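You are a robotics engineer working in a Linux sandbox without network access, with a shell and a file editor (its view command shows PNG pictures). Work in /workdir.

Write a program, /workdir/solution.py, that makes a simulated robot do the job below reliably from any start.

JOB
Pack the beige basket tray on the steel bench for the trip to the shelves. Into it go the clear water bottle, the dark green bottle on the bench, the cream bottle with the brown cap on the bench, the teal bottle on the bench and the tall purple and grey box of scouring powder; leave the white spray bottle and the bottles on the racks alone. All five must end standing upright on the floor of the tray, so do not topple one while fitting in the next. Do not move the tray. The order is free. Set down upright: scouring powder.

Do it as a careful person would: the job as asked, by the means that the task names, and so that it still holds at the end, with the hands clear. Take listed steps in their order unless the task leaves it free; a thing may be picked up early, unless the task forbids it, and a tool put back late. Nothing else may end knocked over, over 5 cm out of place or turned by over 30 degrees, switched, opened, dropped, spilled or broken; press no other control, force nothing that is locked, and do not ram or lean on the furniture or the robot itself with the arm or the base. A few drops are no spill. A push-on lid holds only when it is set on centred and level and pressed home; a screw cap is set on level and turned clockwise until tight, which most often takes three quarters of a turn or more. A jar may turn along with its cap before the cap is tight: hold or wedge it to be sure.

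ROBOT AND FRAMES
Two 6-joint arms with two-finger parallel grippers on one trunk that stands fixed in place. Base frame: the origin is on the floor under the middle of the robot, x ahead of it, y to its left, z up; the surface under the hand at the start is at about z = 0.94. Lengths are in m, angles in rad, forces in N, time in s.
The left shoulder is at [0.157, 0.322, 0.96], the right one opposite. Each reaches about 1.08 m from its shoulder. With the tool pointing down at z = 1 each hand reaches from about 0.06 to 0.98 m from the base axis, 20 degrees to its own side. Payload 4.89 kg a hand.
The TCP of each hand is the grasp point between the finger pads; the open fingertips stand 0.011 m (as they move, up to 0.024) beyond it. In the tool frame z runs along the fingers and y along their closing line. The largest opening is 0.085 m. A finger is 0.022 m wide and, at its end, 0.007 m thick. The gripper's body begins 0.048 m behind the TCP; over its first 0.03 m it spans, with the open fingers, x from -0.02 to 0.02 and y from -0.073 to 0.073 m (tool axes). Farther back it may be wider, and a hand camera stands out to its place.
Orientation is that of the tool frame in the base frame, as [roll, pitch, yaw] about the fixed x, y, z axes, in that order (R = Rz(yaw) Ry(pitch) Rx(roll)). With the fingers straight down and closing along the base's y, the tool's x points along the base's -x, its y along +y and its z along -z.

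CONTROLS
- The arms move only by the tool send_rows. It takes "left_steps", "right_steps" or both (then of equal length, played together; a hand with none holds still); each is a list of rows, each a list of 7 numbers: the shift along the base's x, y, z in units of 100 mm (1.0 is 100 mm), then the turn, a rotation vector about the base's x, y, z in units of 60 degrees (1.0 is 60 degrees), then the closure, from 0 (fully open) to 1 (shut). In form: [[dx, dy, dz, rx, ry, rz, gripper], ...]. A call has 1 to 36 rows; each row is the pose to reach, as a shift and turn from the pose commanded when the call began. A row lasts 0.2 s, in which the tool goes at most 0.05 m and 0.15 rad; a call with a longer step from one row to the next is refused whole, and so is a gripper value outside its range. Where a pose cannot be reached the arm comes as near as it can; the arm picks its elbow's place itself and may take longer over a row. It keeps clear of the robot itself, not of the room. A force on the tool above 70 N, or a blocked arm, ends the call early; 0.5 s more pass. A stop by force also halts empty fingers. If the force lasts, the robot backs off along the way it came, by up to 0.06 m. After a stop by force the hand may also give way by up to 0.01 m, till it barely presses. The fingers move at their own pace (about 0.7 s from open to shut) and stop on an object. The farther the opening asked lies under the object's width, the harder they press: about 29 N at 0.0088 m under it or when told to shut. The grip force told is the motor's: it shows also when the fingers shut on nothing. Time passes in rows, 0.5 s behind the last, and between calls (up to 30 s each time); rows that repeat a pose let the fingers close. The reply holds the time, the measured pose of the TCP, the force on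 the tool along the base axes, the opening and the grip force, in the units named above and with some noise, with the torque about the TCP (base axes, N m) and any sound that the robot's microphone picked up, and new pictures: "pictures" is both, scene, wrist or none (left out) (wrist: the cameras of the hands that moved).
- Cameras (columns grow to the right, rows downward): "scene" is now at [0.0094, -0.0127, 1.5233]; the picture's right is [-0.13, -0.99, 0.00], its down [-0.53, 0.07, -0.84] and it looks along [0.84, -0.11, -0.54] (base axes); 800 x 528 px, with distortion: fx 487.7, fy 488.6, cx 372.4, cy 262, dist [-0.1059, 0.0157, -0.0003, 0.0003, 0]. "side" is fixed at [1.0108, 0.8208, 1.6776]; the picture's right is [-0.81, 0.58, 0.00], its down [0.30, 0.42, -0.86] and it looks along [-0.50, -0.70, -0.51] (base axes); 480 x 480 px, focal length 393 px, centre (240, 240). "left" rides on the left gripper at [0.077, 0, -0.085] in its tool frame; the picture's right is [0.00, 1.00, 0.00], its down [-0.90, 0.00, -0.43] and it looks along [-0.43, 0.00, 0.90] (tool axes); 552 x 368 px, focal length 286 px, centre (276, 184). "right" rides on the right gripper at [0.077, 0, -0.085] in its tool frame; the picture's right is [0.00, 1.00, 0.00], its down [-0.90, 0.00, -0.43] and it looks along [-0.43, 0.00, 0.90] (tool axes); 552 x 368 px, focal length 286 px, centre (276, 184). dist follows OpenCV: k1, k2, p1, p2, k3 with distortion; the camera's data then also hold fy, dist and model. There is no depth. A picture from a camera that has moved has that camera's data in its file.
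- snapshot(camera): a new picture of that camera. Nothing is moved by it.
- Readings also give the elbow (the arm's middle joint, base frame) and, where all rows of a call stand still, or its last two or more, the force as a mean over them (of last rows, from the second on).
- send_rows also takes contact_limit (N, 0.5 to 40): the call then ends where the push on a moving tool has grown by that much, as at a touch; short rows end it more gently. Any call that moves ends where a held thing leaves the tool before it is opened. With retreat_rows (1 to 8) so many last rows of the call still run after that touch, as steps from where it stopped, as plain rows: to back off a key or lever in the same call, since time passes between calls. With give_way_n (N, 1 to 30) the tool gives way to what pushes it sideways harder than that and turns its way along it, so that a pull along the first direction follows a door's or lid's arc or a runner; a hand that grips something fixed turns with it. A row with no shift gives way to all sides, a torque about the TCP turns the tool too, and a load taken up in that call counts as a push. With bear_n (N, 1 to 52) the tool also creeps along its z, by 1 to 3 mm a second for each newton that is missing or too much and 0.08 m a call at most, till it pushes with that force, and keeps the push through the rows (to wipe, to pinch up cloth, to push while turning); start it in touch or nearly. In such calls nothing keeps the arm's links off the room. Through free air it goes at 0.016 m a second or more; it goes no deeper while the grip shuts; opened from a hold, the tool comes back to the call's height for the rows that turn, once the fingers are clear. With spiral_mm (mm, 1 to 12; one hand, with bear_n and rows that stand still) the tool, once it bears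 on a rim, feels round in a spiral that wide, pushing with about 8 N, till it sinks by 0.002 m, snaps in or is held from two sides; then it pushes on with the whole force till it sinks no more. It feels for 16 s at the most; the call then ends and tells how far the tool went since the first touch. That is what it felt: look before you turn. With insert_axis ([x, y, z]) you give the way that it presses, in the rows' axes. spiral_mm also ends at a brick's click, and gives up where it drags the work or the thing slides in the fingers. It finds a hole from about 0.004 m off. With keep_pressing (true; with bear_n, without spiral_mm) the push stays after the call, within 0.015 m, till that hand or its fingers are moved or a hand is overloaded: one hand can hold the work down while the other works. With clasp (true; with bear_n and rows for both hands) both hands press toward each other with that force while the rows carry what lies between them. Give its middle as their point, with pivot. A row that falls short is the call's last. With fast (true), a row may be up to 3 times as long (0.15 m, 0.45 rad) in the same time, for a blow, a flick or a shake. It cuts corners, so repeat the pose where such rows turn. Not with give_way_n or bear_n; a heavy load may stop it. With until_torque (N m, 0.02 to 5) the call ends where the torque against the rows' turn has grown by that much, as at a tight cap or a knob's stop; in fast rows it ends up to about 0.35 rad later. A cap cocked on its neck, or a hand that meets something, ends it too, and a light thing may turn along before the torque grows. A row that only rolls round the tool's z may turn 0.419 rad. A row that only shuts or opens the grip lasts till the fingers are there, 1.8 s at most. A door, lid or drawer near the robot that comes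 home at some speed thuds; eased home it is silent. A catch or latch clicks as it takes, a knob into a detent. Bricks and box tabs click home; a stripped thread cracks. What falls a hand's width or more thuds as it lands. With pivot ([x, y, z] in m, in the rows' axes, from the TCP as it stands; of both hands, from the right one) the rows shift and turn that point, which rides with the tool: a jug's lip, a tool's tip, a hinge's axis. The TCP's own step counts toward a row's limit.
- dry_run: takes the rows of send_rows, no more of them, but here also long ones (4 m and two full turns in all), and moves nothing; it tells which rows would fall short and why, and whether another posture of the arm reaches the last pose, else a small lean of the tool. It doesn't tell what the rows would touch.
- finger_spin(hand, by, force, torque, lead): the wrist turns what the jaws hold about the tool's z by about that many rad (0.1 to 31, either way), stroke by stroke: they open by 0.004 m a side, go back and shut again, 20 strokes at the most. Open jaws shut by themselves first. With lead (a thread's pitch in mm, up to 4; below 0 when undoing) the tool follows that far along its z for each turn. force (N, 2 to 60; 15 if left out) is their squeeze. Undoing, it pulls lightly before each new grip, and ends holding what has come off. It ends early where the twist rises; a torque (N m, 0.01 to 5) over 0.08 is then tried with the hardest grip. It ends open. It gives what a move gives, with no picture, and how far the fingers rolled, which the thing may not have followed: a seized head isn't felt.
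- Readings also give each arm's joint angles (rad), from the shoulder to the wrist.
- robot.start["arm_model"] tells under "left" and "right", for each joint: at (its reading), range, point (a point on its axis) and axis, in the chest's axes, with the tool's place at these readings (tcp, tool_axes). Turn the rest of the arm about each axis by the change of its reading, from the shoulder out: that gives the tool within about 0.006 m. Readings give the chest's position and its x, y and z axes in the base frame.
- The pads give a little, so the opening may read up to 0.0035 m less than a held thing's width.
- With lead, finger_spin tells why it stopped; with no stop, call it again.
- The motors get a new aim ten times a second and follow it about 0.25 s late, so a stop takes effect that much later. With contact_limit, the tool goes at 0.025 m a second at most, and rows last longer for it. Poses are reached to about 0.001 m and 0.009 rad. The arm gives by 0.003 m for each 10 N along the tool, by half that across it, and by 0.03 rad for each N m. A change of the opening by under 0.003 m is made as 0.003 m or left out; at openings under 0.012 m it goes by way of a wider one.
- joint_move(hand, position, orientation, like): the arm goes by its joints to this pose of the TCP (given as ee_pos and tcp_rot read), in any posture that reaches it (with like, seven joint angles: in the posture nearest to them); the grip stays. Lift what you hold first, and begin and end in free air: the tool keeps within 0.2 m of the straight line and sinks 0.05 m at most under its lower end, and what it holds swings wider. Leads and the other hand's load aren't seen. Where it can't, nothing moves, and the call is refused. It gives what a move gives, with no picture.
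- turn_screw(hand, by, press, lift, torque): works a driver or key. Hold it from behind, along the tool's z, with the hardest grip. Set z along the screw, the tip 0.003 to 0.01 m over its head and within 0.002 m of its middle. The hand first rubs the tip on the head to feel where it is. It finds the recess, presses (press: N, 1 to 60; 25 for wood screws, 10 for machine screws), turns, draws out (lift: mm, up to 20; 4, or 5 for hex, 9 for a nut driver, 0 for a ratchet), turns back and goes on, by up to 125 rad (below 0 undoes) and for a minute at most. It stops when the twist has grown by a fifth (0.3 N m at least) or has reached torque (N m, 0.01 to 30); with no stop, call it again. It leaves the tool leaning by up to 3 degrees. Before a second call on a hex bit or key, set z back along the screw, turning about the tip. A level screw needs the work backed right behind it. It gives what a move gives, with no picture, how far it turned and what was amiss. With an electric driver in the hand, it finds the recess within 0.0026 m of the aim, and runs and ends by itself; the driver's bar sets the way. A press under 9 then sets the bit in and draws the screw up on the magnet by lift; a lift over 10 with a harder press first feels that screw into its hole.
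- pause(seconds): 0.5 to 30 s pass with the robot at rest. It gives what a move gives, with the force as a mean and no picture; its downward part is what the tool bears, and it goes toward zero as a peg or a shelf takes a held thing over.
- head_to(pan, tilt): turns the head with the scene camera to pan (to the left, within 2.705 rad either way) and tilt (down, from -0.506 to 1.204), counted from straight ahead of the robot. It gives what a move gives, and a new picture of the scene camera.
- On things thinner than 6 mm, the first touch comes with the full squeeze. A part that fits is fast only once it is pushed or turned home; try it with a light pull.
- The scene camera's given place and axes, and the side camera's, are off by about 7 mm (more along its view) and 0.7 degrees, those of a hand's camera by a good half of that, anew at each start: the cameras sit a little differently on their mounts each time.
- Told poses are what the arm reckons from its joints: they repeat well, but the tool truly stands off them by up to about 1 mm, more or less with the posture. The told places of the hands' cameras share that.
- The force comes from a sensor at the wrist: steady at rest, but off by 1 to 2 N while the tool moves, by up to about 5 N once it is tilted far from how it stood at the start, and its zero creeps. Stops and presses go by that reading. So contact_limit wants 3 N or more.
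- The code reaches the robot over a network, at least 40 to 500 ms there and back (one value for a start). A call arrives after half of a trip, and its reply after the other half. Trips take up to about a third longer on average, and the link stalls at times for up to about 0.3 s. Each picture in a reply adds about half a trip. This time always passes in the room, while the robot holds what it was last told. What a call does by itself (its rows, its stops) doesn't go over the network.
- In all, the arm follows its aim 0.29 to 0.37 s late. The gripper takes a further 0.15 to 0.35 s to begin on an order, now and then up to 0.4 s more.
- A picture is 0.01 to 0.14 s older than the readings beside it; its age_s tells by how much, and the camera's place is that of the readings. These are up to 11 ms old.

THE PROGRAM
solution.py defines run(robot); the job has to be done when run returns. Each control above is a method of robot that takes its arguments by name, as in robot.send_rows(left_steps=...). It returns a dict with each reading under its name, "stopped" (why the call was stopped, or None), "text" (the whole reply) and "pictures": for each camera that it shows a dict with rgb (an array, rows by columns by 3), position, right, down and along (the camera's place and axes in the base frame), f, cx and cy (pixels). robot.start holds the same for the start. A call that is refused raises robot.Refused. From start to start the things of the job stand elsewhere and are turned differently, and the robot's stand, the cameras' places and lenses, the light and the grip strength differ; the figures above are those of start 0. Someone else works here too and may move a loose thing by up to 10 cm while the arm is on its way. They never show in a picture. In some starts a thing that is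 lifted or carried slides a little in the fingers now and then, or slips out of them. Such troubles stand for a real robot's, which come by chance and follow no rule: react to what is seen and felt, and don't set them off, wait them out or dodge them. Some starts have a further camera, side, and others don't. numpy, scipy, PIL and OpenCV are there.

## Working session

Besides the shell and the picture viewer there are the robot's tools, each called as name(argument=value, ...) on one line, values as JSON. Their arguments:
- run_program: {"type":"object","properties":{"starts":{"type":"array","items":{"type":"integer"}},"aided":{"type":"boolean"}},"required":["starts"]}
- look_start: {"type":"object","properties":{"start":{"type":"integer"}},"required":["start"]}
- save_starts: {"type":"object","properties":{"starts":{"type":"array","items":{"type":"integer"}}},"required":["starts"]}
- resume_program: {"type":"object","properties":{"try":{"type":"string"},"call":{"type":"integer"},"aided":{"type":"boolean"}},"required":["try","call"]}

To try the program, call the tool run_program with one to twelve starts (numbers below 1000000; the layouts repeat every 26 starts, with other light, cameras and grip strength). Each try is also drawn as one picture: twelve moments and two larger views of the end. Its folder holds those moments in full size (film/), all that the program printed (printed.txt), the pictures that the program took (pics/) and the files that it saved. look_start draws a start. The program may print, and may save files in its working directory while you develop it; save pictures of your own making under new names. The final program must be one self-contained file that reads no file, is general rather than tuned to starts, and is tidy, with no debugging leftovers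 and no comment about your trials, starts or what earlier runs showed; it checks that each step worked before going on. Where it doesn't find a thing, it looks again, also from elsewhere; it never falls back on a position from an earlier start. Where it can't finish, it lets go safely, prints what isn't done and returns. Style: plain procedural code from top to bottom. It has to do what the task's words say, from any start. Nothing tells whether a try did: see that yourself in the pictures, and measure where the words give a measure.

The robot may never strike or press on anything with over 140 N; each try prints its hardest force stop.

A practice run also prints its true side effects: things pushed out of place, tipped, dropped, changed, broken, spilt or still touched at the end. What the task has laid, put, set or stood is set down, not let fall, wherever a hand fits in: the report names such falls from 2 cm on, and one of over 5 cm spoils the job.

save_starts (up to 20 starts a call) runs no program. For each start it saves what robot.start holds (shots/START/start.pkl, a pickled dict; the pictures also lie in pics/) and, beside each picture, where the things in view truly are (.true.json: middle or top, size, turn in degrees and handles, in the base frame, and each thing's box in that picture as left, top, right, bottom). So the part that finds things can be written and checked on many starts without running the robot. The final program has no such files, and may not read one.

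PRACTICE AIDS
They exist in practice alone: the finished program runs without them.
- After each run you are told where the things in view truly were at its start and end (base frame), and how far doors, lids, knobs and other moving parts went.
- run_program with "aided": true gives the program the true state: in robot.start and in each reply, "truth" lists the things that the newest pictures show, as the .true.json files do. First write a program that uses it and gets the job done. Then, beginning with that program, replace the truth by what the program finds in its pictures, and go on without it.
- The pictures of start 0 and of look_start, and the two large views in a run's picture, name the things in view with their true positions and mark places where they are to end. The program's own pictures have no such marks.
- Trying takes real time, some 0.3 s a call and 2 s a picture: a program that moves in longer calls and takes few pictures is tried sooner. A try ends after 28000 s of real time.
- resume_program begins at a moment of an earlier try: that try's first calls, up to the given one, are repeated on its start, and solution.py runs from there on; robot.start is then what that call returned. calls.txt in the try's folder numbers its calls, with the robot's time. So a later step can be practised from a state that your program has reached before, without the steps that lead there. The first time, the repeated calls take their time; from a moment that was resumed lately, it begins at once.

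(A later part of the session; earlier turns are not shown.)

View /workdir/dev/m.png

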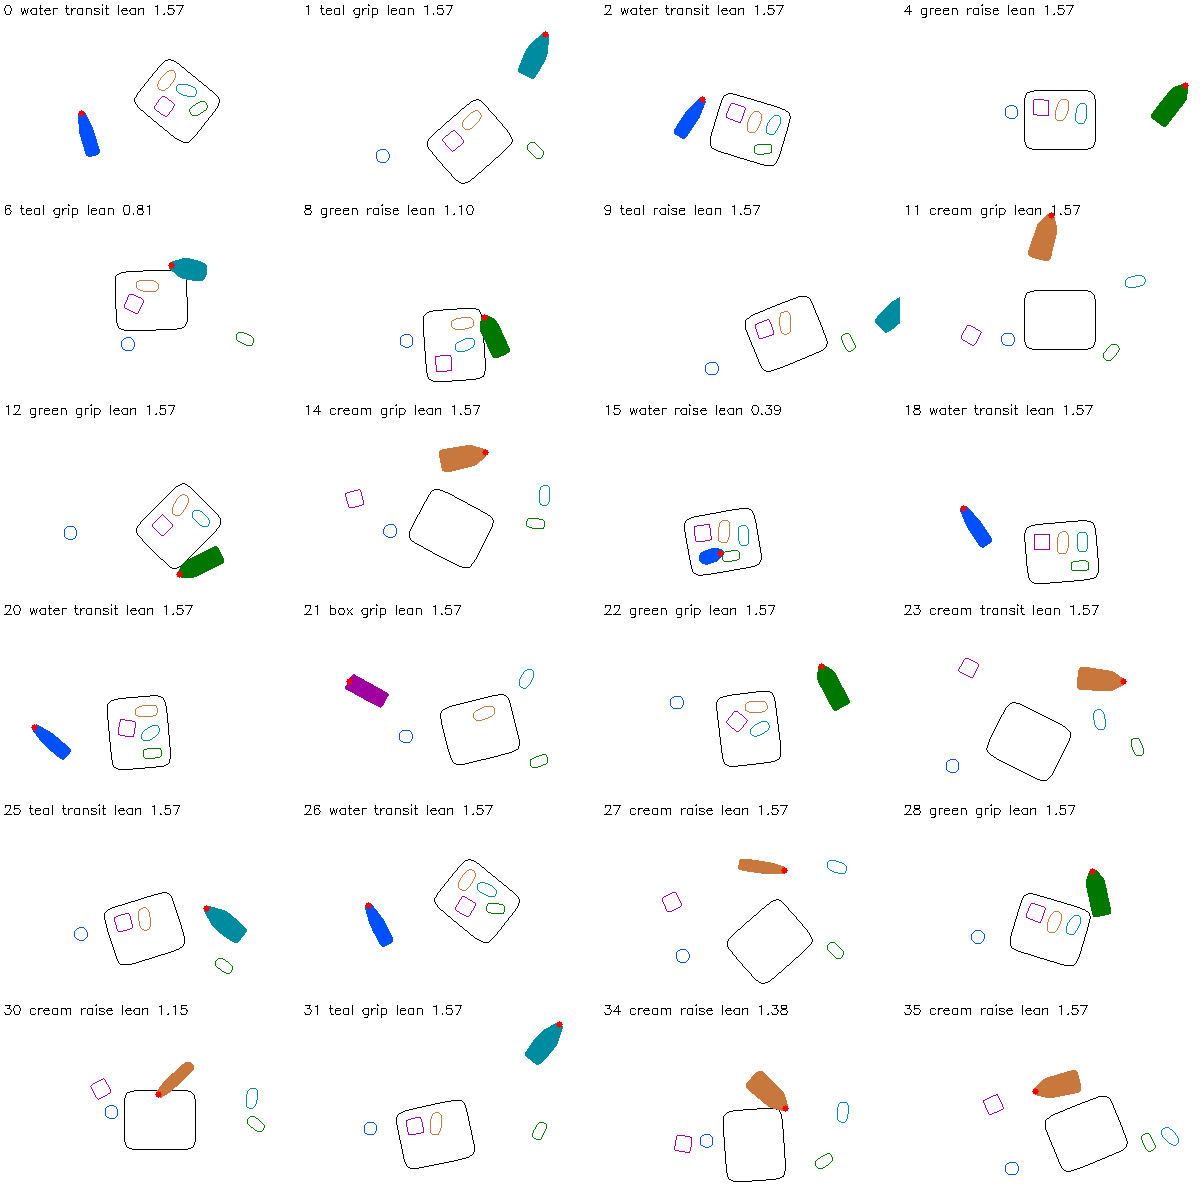

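```bash
cd /workdir && wc -l src/* && cat src/a_head.py src/b_arm.py
```

```text
  166 src/a_head.py
   74 src/b_arm.py
  311 src/c_see.py
  313 src/d_plan.py
  267 src/e_run.py
   34 src/z_dbg.py
 1165 total
"""Stands four bottles and a box upright in the tray on the bench.

The pose of a thing is (x, y, yaw, lean, heading, rise): where its middle is, how it is turned, how far
its axis leans and toward where, and how far its lowest point is above the bench.
The pose of a hand is (x, y, z, azimuth, tilt): its closing line stays level, and the fingers point
tilt away from straight down, toward the azimuth.
"""
from types import SimpleNamespace

import cv2
import numpy as np
from scipy.optimize import least_squares, minimize
from scipy.spatial import cKDTree
from scipy.spatial.transform import Rotation

UP = np.array([0.0, 0.0, 1.0])
BENCH = 0.94
MIDDLE = 0.11
TRAY_FLOOR = np.array([0.147, 0.117])
FLOOR_RISE = 0.003
THINGS = ('cream', 'box', 'teal', 'green', 'water')
RANDOM = np.random.default_rng(1)

# Outlines in mm: how square the cross-section is, then (height, half length, half width) from foot to top.
CAP = [(206, 13, 13), (206, 16, 16), (225, 16, 16)]
OUTLINES = {
    'box': (60, [(0, 37.5, 37.5), (200, 37.5, 37.5)]),
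    'cream': (2.8, [(0, 47, 23), (8, 53, 25.5), (32, 55.5, 27), (97, 41.5, 25), (155, 50, 26.5), (176, 42, 24),
                    (195, 18, 16), (200, 14, 13)] + CAP),
    'teal': (2.8, [(0, 39, 20.5), (6, 42, 22), (50, 47, 24.5), (90, 49.5, 25.5), (130, 48.5, 25), (153, 43.5, 23),
                   (168, 34, 20.5), (183, 23.5, 17), (198, 14.5, 13.5)] + CAP),
    'green': (4.5, [(0, 41, 21), (6, 43.5, 23), (168, 43.5, 23), (185, 39, 22), (194, 22, 16), (199, 14, 13.5)] + CAP),
    'water': (2, [(0, 26, 26), (10, 32, 32), (133, 32, 32), (183, 15.5, 15.5), (186, 13, 13), (197, 13, 13),
                  (197, 15.5, 15.5), (216, 15.5, 15.5)]),
    'tray': (9, [(0, 160, 129), (60, 177, 147)]),
}

# Colours as (warmth, tint, lightness) in log units, counted from the bench's: mean and spread.
COLOURS = {
    'bench': ((-0.03, 0.0, -0.05), (0.1, 0.03, 0.25)),
    'dark': ((0.15, 0.02, -1.1), (0.2, 0.08, 0.35)),
    'blue': ((-0.9, 0.12, -0.1), (0.3, 0.08, 0.4)),
    'pale': ((0.29, 0.015, 0.35), (0.07, 0.025, 0.28)),
    'beige': ((0.46, -0.02, 0.15), (0.06, 0.03, 0.42)),
    'brown': ((0.92, 0.11, -0.55), (0.17, 0.05, 0.3)),
    'purple': ((0.37, 0.5, -0.55), (0.13, 0.15, 0.45)),
    'teal': ((-0.88, -0.24, -0.78), (0.27, 0.1, 0.3)),
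    'green': ((-0.15, -0.44, -1.05), (0.16, 0.13, 0.35)),
    'glossy teal': ((-0.5, -0.17, -0.4), (0.18, 0.06, 0.25)),
    'glossy green': ((-0.06, -0.22, -0.5), (0.12, 0.07, 0.25)),
    'yellow': ((1.55, -0.5, 0.1), (0.35, 0.16, 0.3)),
}
# A material's weight, and how much each colour speaks for it; colours that are not named count -1.
MATERIALS = {
    'tray': (1, {'beige': 1, 'yellow': 1, 'pale': -0.2, 'dark': -0.5}),
    'cream': (0.8, {'pale': 1, 'beige': -0.1, 'brown': 0}),
    'white': (0.8, {'pale': 1, 'beige': -0.3}),
    'label': (0.7, {'pale': 1, 'blue': 1, 'beige': -0.5, 'bench': -0.7}),
    'print': (0.25, {'pale': 1, 'beige': 0.5, 'brown': 0.5, 'dark': 0, 'green': 1, 'teal': 1, 'glossy green': 1,
                     'glossy teal': 1}),
    'clear': (0.2, {'pale': 1, 'bench': 0.3, 'beige': 0.3, 'dark': 0, 'blue': 0, 'yellow': 0}),
    'card': (0.8, {'pale': 1, 'beige': -0.3, 'purple': -0.5}),
    'band': (1, {'purple': 1, 'pale': 0.5}),
    'purple': (1.5, {'purple': 1}),
    'brown': (2.5, {'brown': 1}),
    'yellow': (2.5, {'yellow': 1}),
    'teal': (1, {'teal': 1, 'glossy teal': 1, 'glossy green': 0, 'yellow': 0}),
    'green': (1, {'green': 1, 'glossy green': 1, 'pale': -0.7}),
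}
TOP_MATERIAL = {'box': 'purple', 'cream': 'brown', 'teal': 'yellow', 'green': 'white', 'water': 'yellow', 'tray': 'tray'}
WEIGHTS = np.float32([weight for weight, _ in MATERIALS.values()])


# ---------------------------------------------------------------- shapes

def materials(name, points):
    """The material of each point (mm) on a thing's surface."""
    x, _, z = np.abs(points.T)
    if name == 'tray':
        return np.full(len(z), 'tray')
    if name == 'box':
        return np.select([z > 199.9, (z > 166) | (z < 16)], ['purple', 'band'], 'card')
    if name == 'water':
        return np.select([z >= 197, (z > 62) & (z < 112)], ['yellow', 'label'], 'clear')
    return np.select([z >= 206, (x < 32.5) & (z > 18) & (z < 134)], [TOP_MATERIAL[name], 'print'], name)


def surface(name, count):
    """Points spread over a thing's surface, about its middle, with normal, area and material."""
    power, outline = OUTLINES[name]
    outline = np.array([(0, 0.01, 0.01)] + outline + [(outline[-1][0], 0.01, 0.01)])
    run = np.r_[0, np.cumsum(np.linalg.norm(np.diff(outline[:, :2], axis=0), axis=1))]
    z, a, b = (np.interp(np.linspace(0, run[-1], 400), run, column)[:, None] for column in outline.T)
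    angle = np.linspace(0, 2 * np.pi, 361)
    power = np.where((z > 196) & (name != 'box'), 2, power)
    radius = (np.abs(np.cos(angle)) ** power + np.abs(np.sin(angle)) ** power) ** (-1 / power)
    grid = np.stack([a * radius * np.cos(angle), b * radius * np.sin(angle), z + 0 * radius], -1)
    if name == 'tray':
        grid[..., 2] *= 1 + 0.27 * np.clip((80 - np.abs(grid[..., 1])) / 30, 0, 1)  # the handles
    points = (grid[1:, 1:] + grid[:-1, :-1]).reshape(-1, 3) / 2
    normals = np.cross(grid[:-1, 1:] - grid[1:, :-1], grid[1:, 1:] - grid[:-1, :-1]).reshape(-1, 3) / 2
    area = np.linalg.norm(normals, axis=1)
    weight = area * np.where(points[:, 2] > 196, 1 if name == 'box' else 4, 1)
    jitter = np.arange(count) * 0.618034 % 1
    pick = np.searchsorted(np.cumsum(weight) / weight.sum(), (np.arange(count) + jitter) / count)
    return SimpleNamespace(
        points=np.float32(points[pick] / 1000 - MIDDLE * UP), normals=np.float32(normals[pick] / area[pick, None]),
        area=np.float32(area[pick] / weight[pick] * weight.sum() / count / 1e6),
        material=np.array([list(MATERIALS).index(m) for m in materials(name, points[pick])]))


def top_part(name, shape):
    """The cap of a bottle or the head of the box, in the one colour that tells it from other pale things."""
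    part = shape.points[:, 2] + MIDDLE > {'box': 0.17, 'water': 0.197, 'tray': 0}.get(name, 0.206)
    return SimpleNamespace(points=shape.points[part], normals=shape.normals[part], area=shape.area[part],
                           material=np.full(part.sum(), list(MATERIALS).index(TOP_MATERIAL[name])))


def pieces(name, shape):
    """Overlapping groups of a thing's points, each nearly convex: rings from foot to top, or stretches of the tray's wall."""
    order, count = np.arange(len(shape.points)), 6
    if name == 'tray':
        order, count = np.argsort(np.arctan2(shape.points[:, 1], shape.points[:, 0])), 30
        order = order[np.abs(shape.normals[order, 2]) < 0.6]
        order = np.r_[order, order[:len(order) // count]]
    groups = np.array_split(order, 3 * count + 1)
    return [np.concatenate(groups[k:k + 4]) for k in range(0, 3 * count, 3)]


COARSE = {name: surface(name, 300) for name in OUTLINES}
MEDIUM = {name: surface(name, 1500) for name in OUTLINES}
FINE = {name: surface(name, 4000) for name in OUTLINES}
PIECES = {name: pieces(name, shape) for name, shape in FINE.items()}
TOPS = {name: top_part(name, shape) for name, shape in FINE.items()}


def wrap(angle, period=2 * np.pi):
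    return (angle + period / 2) % period - period / 2


def combinations(*values):
    """Every combination of the given values, one to a row."""
    return np.stack(np.meshgrid(*values, indexing='ij'), -1).reshape(-1, len(values)).astype(float)


def thing_frames(name, poses):
    """Middles and rotation matrices of a thing at these poses."""
    x, y, yaw, lean, heading, rise = np.reshape(poses, (-1, 6)).T
    turns = Rotation.from_rotvec(np.c_[-np.sin(heading), np.cos(heading), 0 * lean] * lean[:, None])
    turns = (turns * Rotation.from_rotvec(yaw[:, None] * UP)).as_matrix()
    return np.c_[x, y, BENCH + rise - (turns[:, 2] @ COARSE[name].points.T).min(1)], turns


def thing_points(name, poses, detail=FINE):
    middles, turns = thing_frames(name, poses)
    points = detail[name].points @ turns.transpose(0, 2, 1) + middles[:, None]
    return points.reshape(*np.shape(poses)[:-1], -1, 3)


def tray_margin(tray, points):
    """How far a set of points stays inside the flat part of the tray's floor, seen from above."""
    axes = np.array([[np.cos(tray[2]), -np.sin(tray[2])], [np.sin(tray[2]), np.cos(tray[2])]])
    beyond = np.abs((points[..., :2] - tray[:2]) @ axes) - TRAY_FLOOR + 0.03
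    return (0.03 - np.linalg.norm(np.maximum(beyond, 0), axis=-1) - np.minimum(beyond.max(-1), 0)).min(-1)


# ---------------------------------------------------------------- arms

SIDE = {'left': -1, 'right': 1}
ARM_BASE = np.array([0.06, -0.42, 0.96])
UPPER_ARM, FOREARM, WRIST_1, WRIST_2, WRIST_3 = 0.425, 0.392, 0.134, 0.1, 0.242
JOINT_LOW = np.array([-2.0, -0.75, 0.36, -0.3, 0.5, -2.9])
JOINT_HIGH = np.array([2.0, 1.4, 2.4, 3.5, 2.4, 2.9])
OPEN = 0.085


def tool_axes(poses):
    """The tool's x, y and z, as columns, at these hand poses."""
    azimuth, tilt = poses[..., 3], poses[..., 4]
    ahead = np.stack([np.cos(azimuth), np.sin(azimuth), 0 * tilt], -1)
    along = np.sin(tilt)[..., None] * ahead - np.cos(tilt)[..., None] * UP
    across = np.cross(UP, ahead)
    return np.stack([np.cross(across, along), across, along], -1)


def arm_posture(hand, poses):
    """Joint angles, and balls (centres, radii) that cover the arm's links, at these hand poses."""
    mirror = np.array([1, SIDE[hand], 1])
    axes = tool_axes(poses)
    x, z = axes[..., 0] * mirror, axes[..., 2] * mirror
    wrist = poses[..., :3] * mirror - ARM_BASE - WRIST_3 * z
    swing = np.arctan2(wrist[..., 1], wrist[..., 0])
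    swing -= np.arcsin(np.minimum(WRIST_1 / np.hypot(wrist[..., 0], wrist[..., 1]), 1))
    out = np.stack([np.cos(swing), np.sin(swing), 0 * swing], -1)
    side = np.cross(UP, out)
    pitch = np.arctan2(-(z * out).sum(-1), -z[..., 2])
    link = np.cos(pitch)[..., None] * out - np.sin(pitch)[..., None] * UP
    knuckle = wrist - WRIST_2 * link
    reach, height = (knuckle * out).sum(-1), knuckle[..., 2]
    bend = np.arccos(np.clip((reach ** 2 + height ** 2 - UPPER_ARM ** 2 - FOREARM ** 2) / (2 * UPPER_ARM * FOREARM), -1, 1))
    lift = np.arctan2(reach, height) - np.arctan2(FOREARM * np.sin(bend), UPPER_ARM + FOREARM * np.cos(bend))
    joints = np.stack([swing, lift, bend, lift + bend - pitch, np.arccos(np.clip((z * side).sum(-1), -1, 1)),
                       np.arctan2((np.cross(x, link) * z).sum(-1), -(link * x).sum(-1))], -1)
    elbow = UPPER_ARM * (np.sin(lift)[..., None] * out + np.cos(lift)[..., None] * UP)
    forearm_end = knuckle - WRIST_1 * side
    links = [(0.5 * elbow + 0.138 * side, elbow + 0.138 * side, 4, 0.06), (elbow + 0.17 * side, elbow, 4, 0.066),
             (elbow, forearm_end, 10, 0.048), (forearm_end - 0.025 * side, knuckle, 4, 0.048),
             (knuckle - 0.025 * link, wrist, 4, 0.048), (wrist - 0.025 * z, wrist + 0.125 * z, 5, 0.048)]
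    centres = np.concatenate([np.linspace(a, b, count, axis=-2) for a, b, count, _ in links], -2)
    return joints, (centres + ARM_BASE) * mirror, np.concatenate([[radius] * count for _, _, count, radius in links])


def outward(hand, places):
    """The azimuth from the arm's base to these places."""
    return np.arctan2(places[..., 1] - ARM_BASE[1] * SIDE[hand], places[..., 0] - ARM_BASE[0])


def fingertip(opening):
    """How far the fingertips stand beyond the TCP."""
    return np.interp(opening, (0.03, 0.06, OPEN), (0.0237, 0.0195, 0.011))


def robot_balls(hand, poses, opening):
    """Balls (centres, radii) that cover the hand, its camera and the arm."""
    tip, half = fingertip(opening), opening / 2
    finger = [(x, half + 0.006, tip - back, 0.007) for x in (-0.005, 0.005) for back in (0.006, 0.018, 0.03)]
    finger += [(0, half + 0.014, tip - 0.046, 0.016), (0, 0.034 + 0.47 * half, -0.063, 0.021), (0, 0.025, -0.072, 0.023)]
    body = [(0.08, 0, -0.095, 0.022), (0.05, 0, -0.11, 0.018), (-0.05, 0, -0.1, 0.033), (0, 0, -0.1, 0.042)]
    balls = np.vstack([finger, np.multiply(finger, (1, -1, 1, 1)), body])
    centres = poses[..., None, :3] + balls[:, :3] @ np.swapaxes(tool_axes(poses), -1, -2)
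    _, arm_centres, arm_radii = arm_posture(hand, poses)
    return np.concatenate([centres, arm_centres], -2), np.r_[balls[:, 3], arm_radii]


def measured_pose(reply, hand):
    place, axes = np.array(reply[hand + '_ee_pos']), Rotation.from_euler('xyz', reply[hand + '_tcp_rot']).as_matrix()
    azimuth = outward(hand, place) + wrap(np.arctan2(-axes[0, 1], axes[1, 1]) - outward(hand, place))
    return np.r_[place, azimuth, np.arctan2(-axes[2, 0], -axes[2, 2])]
```

```bash
cd /workdir && cat src/d_plan.py
```

```text
# ---------------------------------------------------------------- planning

RELEASE = {name: OPEN if name == 'box' else 0.06 for name in THINGS}
WIDTH = {name: 0.075 if name == 'box' else 0.032 for name in THINGS}
LOW_CARRY, HIGH_CARRY, CLEAR_HEIGHT = 0.105, 0.265, 1.22
CAP_AHEAD = 0.0095
SWING_LEAN = 0.85


def park_pose(hand):
    return np.array([0.4, -0.5 * SIDE[hand], 1.42, 0.7 * SIDE[hand], 0.3])


def obstacles(cell, without=None):
    walls = np.abs(FINE['tray'].normals[:, 2]) < 0.6
    return cKDTree(np.vstack([np.zeros(3)] + [thing_points(name, pose)[walls if name == 'tray' else ...]
                                              for name, pose in cell.poses.items() if name != without]))


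def gaps(tree, centres, radii=0.0):
    """The least distance from each set of balls to the obstacles, as far as it matters."""
    radii = np.broadcast_to(radii, centres.shape[:-1])
    near = centres[..., 2] - radii < tree.maxes[2] + 0.05
    result = np.full(radii.shape, 0.05)
    result[near] = tree.query(centres[near], distance_upper_bound=0.05 + radii.max())[0] - radii[near]
    return np.minimum(result.min(-1), 0.05)


def risk(gap):
    return np.where(gap > 0.003, 30 * np.exp(-np.maximum(gap, 0) / 0.006), np.inf)


def hand_cost(hand, tree, paths, opening):
    """The cost of each sequence of hand poses: infinite where it is out of reach or touches something."""
    cost = np.full(len(paths), np.inf)
    joints = arm_posture(hand, paths)[0]
    good = ((joints > JOINT_LOW) & (joints < JOINT_HIGH)).all((1, 2)) & (np.abs(paths[..., 3] - outward(hand, paths)) < 3).all(1)
    if good.any():
        centres, radii = robot_balls(hand, paths[good], opening)
        above_bench = (centres[..., 2] - radii).min((1, 2)) - BENCH
        strain = 4 * np.maximum(0.6 - joints[good, :, 2], 0) + (joints[good, :, 4] - np.pi / 2) ** 2
        cost[good] = risk(gaps(tree, centres, radii).min(1)) + risk(above_bench + 0.008) / 4 + strain.max(1)
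    return cost


def between(waypoints, count):
    """Poses along straight legs through the waypoints (second last axis), count to a leg."""
    legs = np.linspace(waypoints[..., :-1, :], waypoints[..., 1:, :], count + 1, axis=-2)[..., 1:, :]
    return np.concatenate([waypoints[..., :1, :], legs.reshape(*legs.shape[:-3], -1, legs.shape[-1])], -2)


def grip_poses(name, pose, azimuths, tilts):
    """Hand poses that take a bottle by its cap or the box by its top, as deep as the fingers' links allow."""
    (middle,), (turn,) = thing_frames(name, pose)
    grips = np.stack(np.broadcast_arrays(0.0, 0.0, 0.0, azimuths, tilts), -1)
    along = tool_axes(grips)[..., 2]
    if name == 'box':
        slant = np.arccos(np.clip(-along @ turn[:, 2], 0.2, 1))
        back = 0.012 * np.sin(slant)
        height = 0.2 - (0.033 + back - 0.0375 * np.sin(slant)) / np.cos(slant)
    else:
        back, height = np.full(along.shape[:-1], CAP_AHEAD), np.full(along.shape[:-1], 0.207 if name == 'water' else 0.216)
    grips[..., :3] = middle + (height - MIDDLE)[..., None] * turn[:, 2] - back[..., None] * along
    return grips


def hover_poses(grips):
    """Where the hand stands just before it closes in on these grips, and just after it has left them."""
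    poses = grips.copy()
    poses[..., :3] += 0.035 * UP - 0.07 * tool_axes(grips)[..., 2]
    return poses


def carrying(name, start, grip, poses):
    """The hand poses that bring a thing, taken at start with this grip, to these poses."""
    (middle,), (turn,) = thing_frames(name, start)
    middles, turns = thing_frames(name, poses)
    flat = poses.reshape(-1, 6)
    tilts = grip[4] + np.cos(grip[3] - start[4]) * (start[3] - flat[:, 3])
    places = middles + turns @ ((grip[:3] - middle) @ turn)
    return np.c_[places, grip[3] + flat[:, 2] - start[2], tilts].reshape(*poses.shape[:-1], 5)


def grip_opening(name, pose):
    """How wide the fingers close in on a thing; there is less room round a fallen one."""
    return RELEASE[name] if pose[3] > 0 else OPEN


def grip_choices(name, pose, hand):
    """The azimuths and tilts at which a hand might take a thing, and how awkward each is."""
    ahead = outward(hand, pose)
    if pose[3] > 0:
        azimuths, tilts = combinations(ahead + wrap(pose[4] - ahead + np.array([0, np.pi])), np.arange(-1.2, 1.3, 0.12)).T
        slants = np.abs(tilts + np.cos(azimuths - pose[4]) * pose[3])
        cost = np.where(slants < {'box': 1.15, 'water': 2.3}.get(name, 2.1), 0.5 * slants ** 2, np.inf)
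    elif name == 'box':
        azimuths, tilts = combinations(ahead + wrap(pose[2] - ahead + np.arange(4) * np.pi / 2), np.arange(0, 1.15, 0.1)).T
        cost = 4 * tilts
    else:
        azimuths, tilts = combinations(ahead + np.arange(-5, 6) * 0.25, np.arange(0, 1.35, 0.1)).T
        cost = 2 * (tilts - 0.3) ** 2
    return azimuths, tilts, cost + 0.3 * (azimuths - ahead) ** 2


def grip_options(cell, name, tree, like=None):
    """The usable grips of a thing as (cost, hand, hand pose), the best first; like keeps them near a move's grip."""
    pose, options = cell.poses[name], []
    for hand in [like.hand] if like else SIDE:
        azimuths, tilts, cost = grip_choices(name, pose, hand)
        grips = grip_poses(name, pose, azimuths, tilts)
        if like:
            change = np.abs(grips[:, 3:] - like.hands[0, 3:]).max(1)
            cost += np.where(change < 0.3, 30 * change, np.inf)
        for failed in cell.failures:
            if (failed.name, failed.hand) == (name, hand):
                cost += np.where(np.abs(grips[:, 3:] - failed.hands[0, 3:]).max(1) < 0.3, 4, 1)
        ways = np.stack([hover_poses(grips), grips] + [grips + (0, 0, LOW_CARRY, 0, 0)] * (pose[3] == 0), 1)
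        cost += hand_cost(hand, tree, between(ways, 4), grip_opening(name, pose))
        options += [(c, hand, grip) for c, grip in zip(cost, grips) if np.isfinite(c)]
    return sorted(options, key=lambda option: option[0])


def is_packed(cell, name):
    pose = cell.poses.get(name)
    if pose is None or pose[3] > 0 or pose[5] > FLOOR_RISE:
        return False
    return tray_margin(cell.poses['tray'], thing_points(name, pose, COARSE)) > -0.012


def footprint(name):
    """Four discs (centres, radius) that cover a thing seen from above."""
    if name == 'box':
        return combinations((-0.021, 0.021), (-0.021, 0.021)), 0.022
    length, width = np.max(OUTLINES[name][1], axis=0)[1:] / 1000
    return np.linspace((width - length, 0), (length - width, 0), 4), width + 0.001


def tray_layouts(cell):
    """Arrangements of all that stands and isn't placed yet, as (cost, {name: pose}), the best first.

    Each thing gets room all round and a free way in from where it stands."""
    tray = cell.poses['tray']
    names = [name for name in THINGS if name in cell.poses and cell.poses[name][3] == 0]
    free = np.array([name not in cell.placed for name in names])
    now = np.array([cell.poses[name][:3] for name in names])
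    centres, radii = map(np.array, zip(*map(footprint, names)))
    periods = np.array([np.pi / 2 if name == 'box' else np.pi for name in names])
    others = ~np.eye(len(names), dtype=bool)[:, None, :, None]

    def cost(values):
        spots = now.copy()
        spots[free] = values.reshape(-1, 3) * (0.02, 0.02, 0.5)
        cos, sin = np.cos(spots[:, 2:]), np.sin(spots[:, 2:])
        discs = spots[:, None, :2] + centres * cos[..., None] + centres[..., ::-1] * (-1, 1) * sin[..., None]
        way = now[:, :2] - spots[:, :2]
        length = np.linalg.norm(way, axis=1)
        total = 2 * length.sum() + 0.2 * (np.sin((spots[:, 2] - now[:, 2]) * np.pi / periods) ** 2).sum()
        for back, weight in ((0, 3), (0.04, 1), (0.08, 1), (0.12, 1)):
            coming = discs + (way * (back / (length + 1e-6))[:, None])[:, None]
            gap = np.linalg.norm(coming[:, :, None, None] - discs, axis=-1) - radii[:, None, None, None] - radii[:, None]
            total += weight * (np.logaddexp(0, (0.016 - gap) / 0.007) * others)[free].sum() / 2
        margin = tray_margin(tray, discs[:, :, None]) - radii[:, None]
        return total + 3 * np.logaddexp(0, (0.004 - margin[free]) / 0.003).sum()

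    layouts = []
    bearings = np.arctan2(*(now[free, :2] - tray[:2]).T[::-1])
    for scatter in np.linspace(0, 1.5, 10):
        angles = bearings + scatter * RANDOM.standard_normal(len(bearings))
        first = np.c_[tray[0] + 0.08 * np.cos(angles), tray[1] + 0.08 * np.sin(angles), angles]
        result = minimize(cost, (first / (0.02, 0.02, 0.5)).ravel(), method='L-BFGS-B', options={'maxiter': 40})
        spots = result.x.reshape(-1, 3) * (0.02, 0.02, 0.5)
        layouts.append((result.fun, dict(zip(np.array(names)[free], spots))))
    return sorted(layouts, key=lambda layout: layout[0])


def tray_spots(cell, name, tree, spot):
    """The thing's poses at this spot, turned every way that keeps its outline, with their costs."""
    pose = cell.poses[name]
    period = {'box': np.pi / 2, 'water': 0.4}.get(name, np.pi)
    yaws = pose[2] + wrap(spot[2] - pose[2], period) + period * np.arange(-3, 4)
    spots = np.array([(spot[0], spot[1], yaw, 0, pose[4], FLOOR_RISE) for yaw in yaws])
    points = thing_points(name, spots, COARSE)
    return spots, risk(gaps(tree, points)) + risk(tray_margin(cell.poses['tray'], points) + 0.012)


def ending_cost(name, hand, tree, grips):
    """The cost of letting go of a thing at each of these hand poses and drawing back."""
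    return hand_cost(hand, tree, between(np.stack([grips, hover_poses(grips)], 1), 3), RELEASE[name])


def route_cost(name, hand, tree, paths, hands):
    """The cost of moving the held thing along each of these paths."""
    cost = hand_cost(hand, tree, hands, WIDTH[name])
    good = np.isfinite(cost)
    if good.any():
        cost[good] += risk(gaps(tree, thing_points(name, paths[good], COARSE)[..., ::3, :]).min(1) - 0.003)
    return cost + 2 * np.linalg.norm(np.diff(paths[..., :2], axis=1), axis=-1).sum(1)


def plan_carry(name, hand, tree, start, grip, spots, spot_costs):
    """The best way to the tray as (cost, the thing's poses, the hand's): up, across or round the others, and down."""
    costs = spot_costs + ending_cost(name, hand, tree, carrying(name, start, grip, spots)) + 0.3 * (spots[:, 2] - start[2]) ** 2
    steps = np.arange(-3, 4) * 0.05
    detours = np.vstack([combinations(steps, steps, LOW_CARRY), combinations(steps[1::2], steps[1::2], HIGH_CARRY)])
    best = (np.inf, None, None)
    for k in np.argsort(costs)[:2]:
        if costs[k] + 1 >= best[0]:
            break
        routes = np.tile([start, start, (start + spots[k]) / 2, spots[k], spots[k]], (len(detours), 1, 1))
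        routes[:, 2, :2] += detours[:, :2]
        routes[:, 1:4, 5] = detours[:, 2:]
        low, high = min(start[0], spots[k, 0], 0.45) - 0.001, max(start[0], spots[k, 0], 0.9)
        routes = routes[(routes[:, 2, 0] >= low) & (routes[:, 2, 0] <= high)]
        hands = carrying(name, start, grip, routes)
        cost = costs[k] + 5 * (routes[:, 1, 5] > LOW_CARRY) \
            + route_cost(name, hand, tree, between(routes[:, 1:4], 9), between(hands[:, 1:4], 9))
        if cost.min() < best[0]:
            best = (cost.min(), routes[cost.argmin()], hands[cost.argmin()])
    return best


def swung(hands, swings):
    """The hand poses after they have tilted that much further about the cap that they hold."""
    poses = hands + swings[..., None] * (0, 0, 0, 0, 1)
    poses[..., :3] += CAP_AHEAD * (tool_axes(hands) - tool_axes(poses))[..., 2]
    return poses


def plan_raise(cell, name, hand, tree, grip):
    """The best way to stand a fallen thing up on its foot, as (cost, the thing's poses, the hand's).

    While a bottle leans far, its weight swings it between the pads, so the hand need not turn all the way with it."""
    start = cell.poses[name]
    ahead = np.array([np.cos(start[4]), np.sin(start[4])])
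    along, aside, turn = combinations(np.arange(-0.15, 0.14, 0.035), (-0.06, 0, 0.06), np.arange(-3, 4) * 0.45).T
    ends = np.c_[start[:2] + along[:, None] * ahead + aside[:, None] * (-ahead[1], ahead[0]),
                 start[2] + turn, 0 * turn, start[4] + turn, 0 * turn]
    points = thing_points(name, ends, COARSE)
    ends[tray_margin(cell.poses['tray'], points) > 0, 5] = FLOOR_RISE
    costs = risk(gaps(tree, points[:, ::2])) + 12 * np.hypot(along + MIDDLE * np.sin(start[3]), aside) + turn ** 2
    costs += 100 * (np.maximum(0.42 - ends[:, 0], 0) + np.maximum(ends[:, 0] - 0.98, 0))
    choice, swings = combinations(np.arange(len(ends)), np.arange(5) * 0.45 if name != 'box' and start[3] > 1.05 else 0).T
    choice, swings = choice.astype(int), -np.cos(grip[3] - start[4]) * swings
    costs = costs[choice] + np.abs(swings) + ending_cost(name, hand, tree, swung(carrying(name, start, grip, ends)[choice], swings))
    order = np.argsort(costs)[:60]
    shares = np.linspace(0, 1, 13)[:, None] ** (2, 2, 3, 1, 3, 1)
    paths = start + (ends[choice[order], None] - start) * shares
    swung_shares = np.minimum((start[3] - paths[..., 3]) / max(start[3] - SWING_LEAN, 0.01), 1)
    paths = np.concatenate([paths[:, :1], paths[:, 1:] + (0, 0, 0, 0, 0, 0.002), paths[:, -1:]], 1)
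    hands = swung(carrying(name, start, grip, paths), swings[order, None] * swung_shares[:, np.r_[:13, 12]])
    costs = costs[order] + route_cost(name, hand, tree, paths[:, 4:], hands[:, 4:]) + hand_cost(hand, tree, hands[:, :4], WIDTH[name])
    return costs.min(), paths[costs.argmin()], hands[costs.argmin()]


def plan_transit(hand, tree, start, goal):
    """Waypoints that bring the empty hand over the things from one pose to another, or None."""
    changes = combinations((0, 0.1, -0.1), (0, 0.08, 0.16, -0.08), (0, 0.35, -0.35), (0, 0.7, 1.4))
    routes = np.tile([start, start, (start + goal) / 2, goal, goal], (len(changes), 1, 1))
    rises = np.maximum(CLEAR_HEIGHT - routes[:, 1:4, 2:3], 0)
    routes[:, 1:4, 2:3] += rises
    routes[:, 1:4, :2] += (ARM_BASE[:2] * (1, SIDE[hand]) - routes[:, 1:4, :2]) * rises * changes[:, 3, None, None]
    routes[:, 2, [0, 2, 4]] += changes[:, :3]
    costs = hand_cost(hand, tree, between(routes, 8)[:, 4:], OPEN) + np.abs(changes) @ (5, 5, 1, 1)
    return routes[costs.argmin(), 1:] if np.isfinite(costs.min()) else None


def plan_move(cell, name, spot=None, like=None, held=None):
    """The best way to handle a thing next: into the tray if it stands, onto its foot if it doesn't.

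    held is the hand and its pose if the thing is gripped already."""
    tree, start = obstacles(cell, name), cell.poses[name]
    options = [(0, *held)] if held else grip_options(cell, name, tree, like)
    spots = tray_spots(cell, name, tree, spot) if start[3] == 0 else None
    best, tried = SimpleNamespace(cost=np.inf), []
    for cost, hand, grip in options:
        if cost + 1.5 >= best.cost or len(tried) >= (8 if np.isfinite(best.cost) else 25):
            break
        if not like and any(h == hand and np.abs(g[3:] - grip[3:]).max() < (0.26 if spots else 0.13) for h, g in tried):
            continue
        tried.append((hand, grip))
        more, path, hands = plan_carry(name, hand, tree, start, grip, *spots) if spots else plan_raise(cell, name, hand, tree, grip)
        if cost + more < best.cost and (like or held or plan_transit(hand, tree, park_pose(hand), hover_poses(grip)) is not None):
            best = SimpleNamespace(cost=cost + more, name=name, hand=hand, path=path, hands=hands)
    return best


def plan_packing(cell):
    """The moves that pack all the standing things, in the best order and arrangement that is found."""
    best_cost, best_moves, tried = np.inf, [], []
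    for total, layout in tray_layouts(cell):
        places = np.array([spot[:2] for spot in layout.values()])
        if total + 3 * len(layout) >= best_cost or any(np.abs(places - other).max() < 0.02 for other in tried):
            continue
        tried.append(places)
        ahead, moves, left = SimpleNamespace(poses=dict(cell.poses), failures=cell.failures), [], list(layout)
        while left and total < best_cost:
            choices = []
            for name in left:
                choices.append(plan_move(ahead, name, layout[name]))
                if choices[-1].cost < 8:
                    break
            move = min(choices, key=lambda choice: choice.cost)
            if not np.isfinite(move.cost):
                break
            moves.append(move)
            left.remove(move.name)
            ahead.poses[move.name] = move.path[-1]
            total += move.cost
        if total + 200 * len(left) < best_cost:
            best_cost, best_moves = total + 200 * len(left), moves
    return best_moves
```

```bash
cd /workdir && cat src/e_run.py; cat build.sh
```

```text
# ---------------------------------------------------------------- moving

def send(cell, hand, poses, **options):
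    """Plays these hand poses as rows; without poses the hand stands still while the fingers move."""
    turn = Rotation.from_euler('xyz', cell.reply[hand + '_tcp_rot'])
    rows = np.zeros((4, 6)) if poses is None else np.c_[
        (poses[:, :3] - cell.reply[hand + '_ee_pos']) / 0.1,
        (Rotation.from_matrix(tool_axes(poses)) * turn.inv()).as_rotvec() / (np.pi / 3)]
    rows = [row + [cell.closure[hand]] for row in rows.tolist()]
    try:
        cell.reply = cell.robot.send_rows(**{hand + '_steps': rows}, **options)
    except cell.robot.Refused as refusal:
        cell.reply = {**cell.reply, 'stopped': f'refused: {refusal}'}
    trace(cell, hand, poses)  #DBG


def go(cell, hand, waypoints, speed=0.2, **options):
    """Moves a hand through waypoints, easing in and out; tells whether it got there."""
    route = np.vstack([measured_pose(cell.reply, hand), waypoints])
    steps = np.diff(route, axis=0)
    times = np.maximum(np.linalg.norm(steps[:, :3], axis=1) / speed, np.linalg.norm(steps[:, 3:], axis=1) / min(0.6, 4 * speed))
    times = np.r_[0, np.cumsum(times + 1e-6)]
    count = int(times[-1] / 0.2) + 3
    pace = np.cumsum(np.minimum(np.minimum(np.arange(count), np.arange(count)[::-1]) + 1, 3))
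    poses = np.stack([np.interp(pace / pace[-1] * times[-1], times, column) for column in route.T], 1)
    for part in np.array_split(poses, -(-count // 36)):
        send(cell, hand, part, **options)
        if cell.reply['stopped'] or np.linalg.norm(cell.reply[hand + '_ee_pos'] - part[-1, :3]) > 0.012:
            return False
    return True


def set_fingers(cell, hand, opening):
    """Opens the fingers that far, or shuts them with 0; returns the opening that they come to."""
    cell.closure[hand] = 1 - opening / OPEN
    send(cell, hand, None)
    if opening and cell.reply[hand + '_width'] < opening - 0.004:
        send(cell, hand, None)
    return cell.reply[hand + '_width']


def holds(cell, hand, name):
    return abs(cell.reply[hand + '_width'] - WIDTH[name]) < 0.005


def travel(cell, hand, goal):
    """Brings the empty hand over the things to a pose; tells whether it got there."""
    here = measured_pose(cell.reply, hand)
    if np.abs(here - goal).max() < 0.02:
        return True
    route = plan_transit(hand, obstacles(cell), here, goal)
    return route is not None and go(cell, hand, route)


def park(cell, hand):
    """Brings the empty hand back to its place beside the work, with its fingers open."""
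    cell.closure[hand] = 0.0
    if not travel(cell, hand, park_pose(hand)):
        here = measured_pose(cell.reply, hand)
        go(cell, hand, [np.r_[here[:2], max(here[2], CLEAR_HEIGHT), here[3:]]], 0.08)
        go(cell, hand, [np.r_[(3 * here[:2] + park_pose(hand)[:2]) / 4, 1.36, here[3:]]], 0.12)
        go(cell, hand, [park_pose(hand)], 0.12)


def pictures(cell, cameras):
    """A reply that holds new pictures of these cameras."""
    replies = [cell.robot.snapshot(camera=camera) for camera in cameras]
    record(cell, replies)  #DBG
    return {**cell.reply, 'pictures': {camera: reply['pictures'][camera] for camera, reply in zip(cameras, replies)}}


def look(cell, *cameras):
    return make_views(cell, pictures(cell, cameras))


# ---------------------------------------------------------------- the job

HEAD_TILT = 0.68


def first_survey(cell):
    """Parks the arms, finds the things and sets the cameras right."""
    for hand in SIDE:
        here = measured_pose(cell.reply, hand)
        go(cell, hand, [np.r_[here[:2], 1.34, here[3:]], park_pose(hand)])
    cell.robot.head_to(pan=0, tilt=HEAD_TILT)
    parked = pictures(cell, ('scene', *SIDE))
    cell.bench = {camera: bench_colour(raw_view(picture)) for camera, picture in parked['pictures'].items()}
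    cell.errors = {'scene': np.zeros(6), **{hand: mount_error(hand, (cell.robot.start, parked)) for hand in SIDE}}
    views = make_views(cell, parked)
    for name in ('tray', *THINGS):
        seen = sights(cell, name, views, slack=3)
        for pose in search(cell, name, views, False):
            if name not in cell.poses and is_shown(name, pose, seen):
                cell.poses[name] = pose
    if cell.poses:
        calibrate(cell, views + make_views(cell, cell.robot.start))
    for name, pose in cell.poses.items():
        cell.poses[name] = fit(name, pose, sights(cell, name, views), (0.003, 0.2))
    log('errors', {c: np.round(e * 1000, 1).tolist() for c, e in cell.errors.items()})  #DBG
    return views


def survey(cell, views):
    """Checks all things in the views from the parked hands, and looks from further places for any that are lost."""
    update(cell, views)
    for name in cell.lost:
        cell.last_seen[name] = cell.poses.pop(name)
    cell.lost.clear()
    further = []
    for hand, x, y in ((None, 0, 0), ('left', 0.5, 0.1), ('right', 0.5, -0.1), ('left', 0.6, 0.45), ('right', 0.6, -0.45)):
        missing = [name for name in ('tray', *THINGS) if name not in cell.poses]
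        if hand and missing:
            cell.robot.head_to(pan=y, tilt=HEAD_TILT)
            further = look(cell, 'scene')
            cell.robot.head_to(pan=0, tilt=HEAD_TILT)
            travel(cell, hand, np.array([x, y, 1.42, 0, 0.05]))
            further += look(cell, hand)
            park(cell, hand)
        for name in missing:
            pose, _ = locate(cell, name, views + further, cell.last_seen.get(name) if abs(y) < 0.3 else None)
            if pose is not None:
                log('   FOUND', name, np.round(pose, 3))  #DBG
                cell.poses[name] = pose
                check(cell)  #DBG


def next_move(cell):
    """The next thing to do: fallen things are stood up first, as they may lie in the way of the others."""
    fallen = [name for name in THINGS if name in cell.poses and cell.poses[name][3] > 0]
    for move in sorted((plan_move(cell, name) for name in fallen), key=lambda move: move.cost):
        if np.isfinite(move.cost):
            return move
    standing = {name for name in THINGS if name in cell.poses and name not in fallen}
    packed = {name for name in standing if is_packed(cell, name)}
    for placed in (cell.placed & packed, packed):
        cell.placed = placed
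        moves = plan_packing(cell) if standing - placed else []
        if moves:
            return moves[0]
    return None


def take(cell, move):
    """Looks at the thing from close by and grips it; returns the move as corrected, or None if that failed."""
    name, hand = move.name, move.hand
    if not travel(cell, hand, hover_poses(move.hands[0])):
        return None
    for _ in range(3):
        if update(cell, look(cell, hand, 'scene'), name):
            return None
        before, move = move.hands[0], plan_move(cell, name, move.path[-1], like=move)
        if not np.isfinite(move.cost) or not go(cell, hand, [hover_poses(move.hands[0])], 0.1):
            return None
        if (np.abs(move.hands[0] - before) < (0.005, 0.005, 0.005, 0.12, 0.13)).all():
            break
    opening = grip_opening(name, move.path[0])
    if opening < OPEN:
        set_fingers(cell, hand, opening)
    if go(cell, hand, move.hands[:1], 0.025, contact_limit=6):
        if is_shown(name, move.path[0], sights(cell, name, look(cell, hand), slack=3)):
            set_fingers(cell, hand, 0)
            if holds(cell, hand, name):
                return move
    let_go(cell, hand, opening)
    return None


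def let_go(cell, hand, opening):
    """Opens the fingers and draws the hand back the way that it closes in."""
    set_fingers(cell, hand, opening)
    go(cell, hand, [hover_poses(measured_pose(cell.reply, hand))], 0.06)


def carry(cell, move, hands, speed):
    """Moves the hand through these poses, noting its trail; tells whether it got there and still holds the thing."""
    route = between(np.vstack([measured_pose(cell.reply, move.hand), hands]), 5)
    arrived = go(cell, move.hand, hands, speed)
    cell.trail.extend(route[:np.linalg.norm(route - measured_pose(cell.reply, move.hand), axis=1).argmin() + 1])
    return arrived and holds(cell, move.hand, move.name)


def lower(cell, move, goal):
    """Lowers the held thing till it is borne; tells whether that happened with the hand at about this pose."""
    last = np.inf
    for _ in range(4):
        arrived = go(cell, move.hand, [goal - (0, 0, 0.01, 0, 0)], 0.025, contact_limit=4)
        above = cell.reply[move.hand + '_ee_pos'][2] - goal[2]
        if not holds(cell, move.hand, move.name):
            return False
        if arrived or above < 0.006 or last - above < 0.003:
            return above < 0.035
        last = above
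    return False


def unchanged(cell, move, pose):
    """Looks round with the thing held at this pose; tells whether all else is still as it was."""
    cell.poses[move.name] = pose
    return not update(cell, look(cell, move.hand, 'scene'))


def bring(cell, move):
    """Takes the gripped thing along its way and sets it down; returns its pose then, or None if that failed."""
    name, hand = move.name, move.hand
    if move.path[0, 3] > 0:
        return move.path[-1] if carry(cell, move, move.hands[1:-1], 0.06) and lower(cell, move, move.hands[-1]) else None
    for _ in range(4):
        if not carry(cell, move, move.hands[1:2], 0.05):
            return None
        if unchanged(cell, move, move.path[1]):
            if not carry(cell, move, move.hands[2:4], 0.1):
                return None
            if unchanged(cell, move, move.path[3]):
                if lower(cell, move, move.hands[4]):
                    cell.placed.add(name)
                    return move.path[4]
                if not carry(cell, move, move.hands[3:4], 0.05):
                    return None
                update(cell, look(cell, hand, 'scene'), 'tray')
        held = (hand, carrying(name, move.path[0], move.hands[0], cell.poses[name]))
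        move = min((plan_move(cell, name, layout[name], held=held) for _, layout in tray_layouts(cell)[:4]), key=lambda m: m.cost)
        if not np.isfinite(move.cost):
            return None
    return None


def handle(cell, planned):
    """Does one move from the grip to the release, and leaves the hand empty whatever happens."""
    name, hand = planned.name, planned.hand
    move = take(cell, planned)
    if move is None:
        cell.failures.append(planned)
        return
    cell.held, cell.trail = name, []
    cell.placed.discard(name)
    cell.poses[name] = bring(cell, move)
    cell.held = None
    log('  handled', name, cell.poses[name] is not None)  #DBG
    if cell.poses[name] is None:
        del cell.poses[name]
        if set_fingers(cell, hand, 0) > 0.01:
            cell.failures.append(planned)
            way_back = [pose for pose in cell.trail[::-1] if pose[2] > move.hands[0, 2] + 0.02]
            if not way_back or carry(cell, move, way_back, 0.08) or holds(cell, hand, name):
                lower(cell, move, np.r_[measured_pose(cell.reply, hand)[:2], move.hands[0, 2], measured_pose(cell.reply, hand)[3:]])
        cell.last_seen[name] = measured_pose(cell.reply, hand)
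    if cell.reply[hand + '_width'] > 0.01:
        let_go(cell, hand, RELEASE[name])


def run(robot):
    cell = SimpleNamespace(robot=robot, reply=robot.start, closure={hand: 0.0 for hand in SIDE}, poses={}, held=None,
                           trail=[], placed=set(), lost=set(), last_seen={}, failures=[])
    survey(cell, first_survey(cell))
    for _ in range(25):
        move = next_move(cell) if 'tray' in cell.poses else None
        if move is None:
            break
        log(f'MOVE {move.name} {move.hand} c{move.cost:.1f}', np.round(move.hands[0], 3), np.round(move.path[-1], 3), np.round(move.hands[-1, 4], 2))  #DBG
        handle(cell, move)
        park(cell, move.hand)
        survey(cell, look(cell, 'scene', *SIDE))
    left = [name for name in THINGS if 'tray' not in cell.poses or not is_packed(cell, name)]
    print('Not standing in the tray: ' + ', '.join(left) if left else 'All five things stand upright in the tray.')
#!/bin/bash
cd /workdir
if [ "$1" = final ]; then cat src/[a-e]_*.py | grep -v '#DBG' > solution.py; else cat src/*.py $1 > solution.py; fi
python3 -m py_compile solution.py && wc -l solution.py
```

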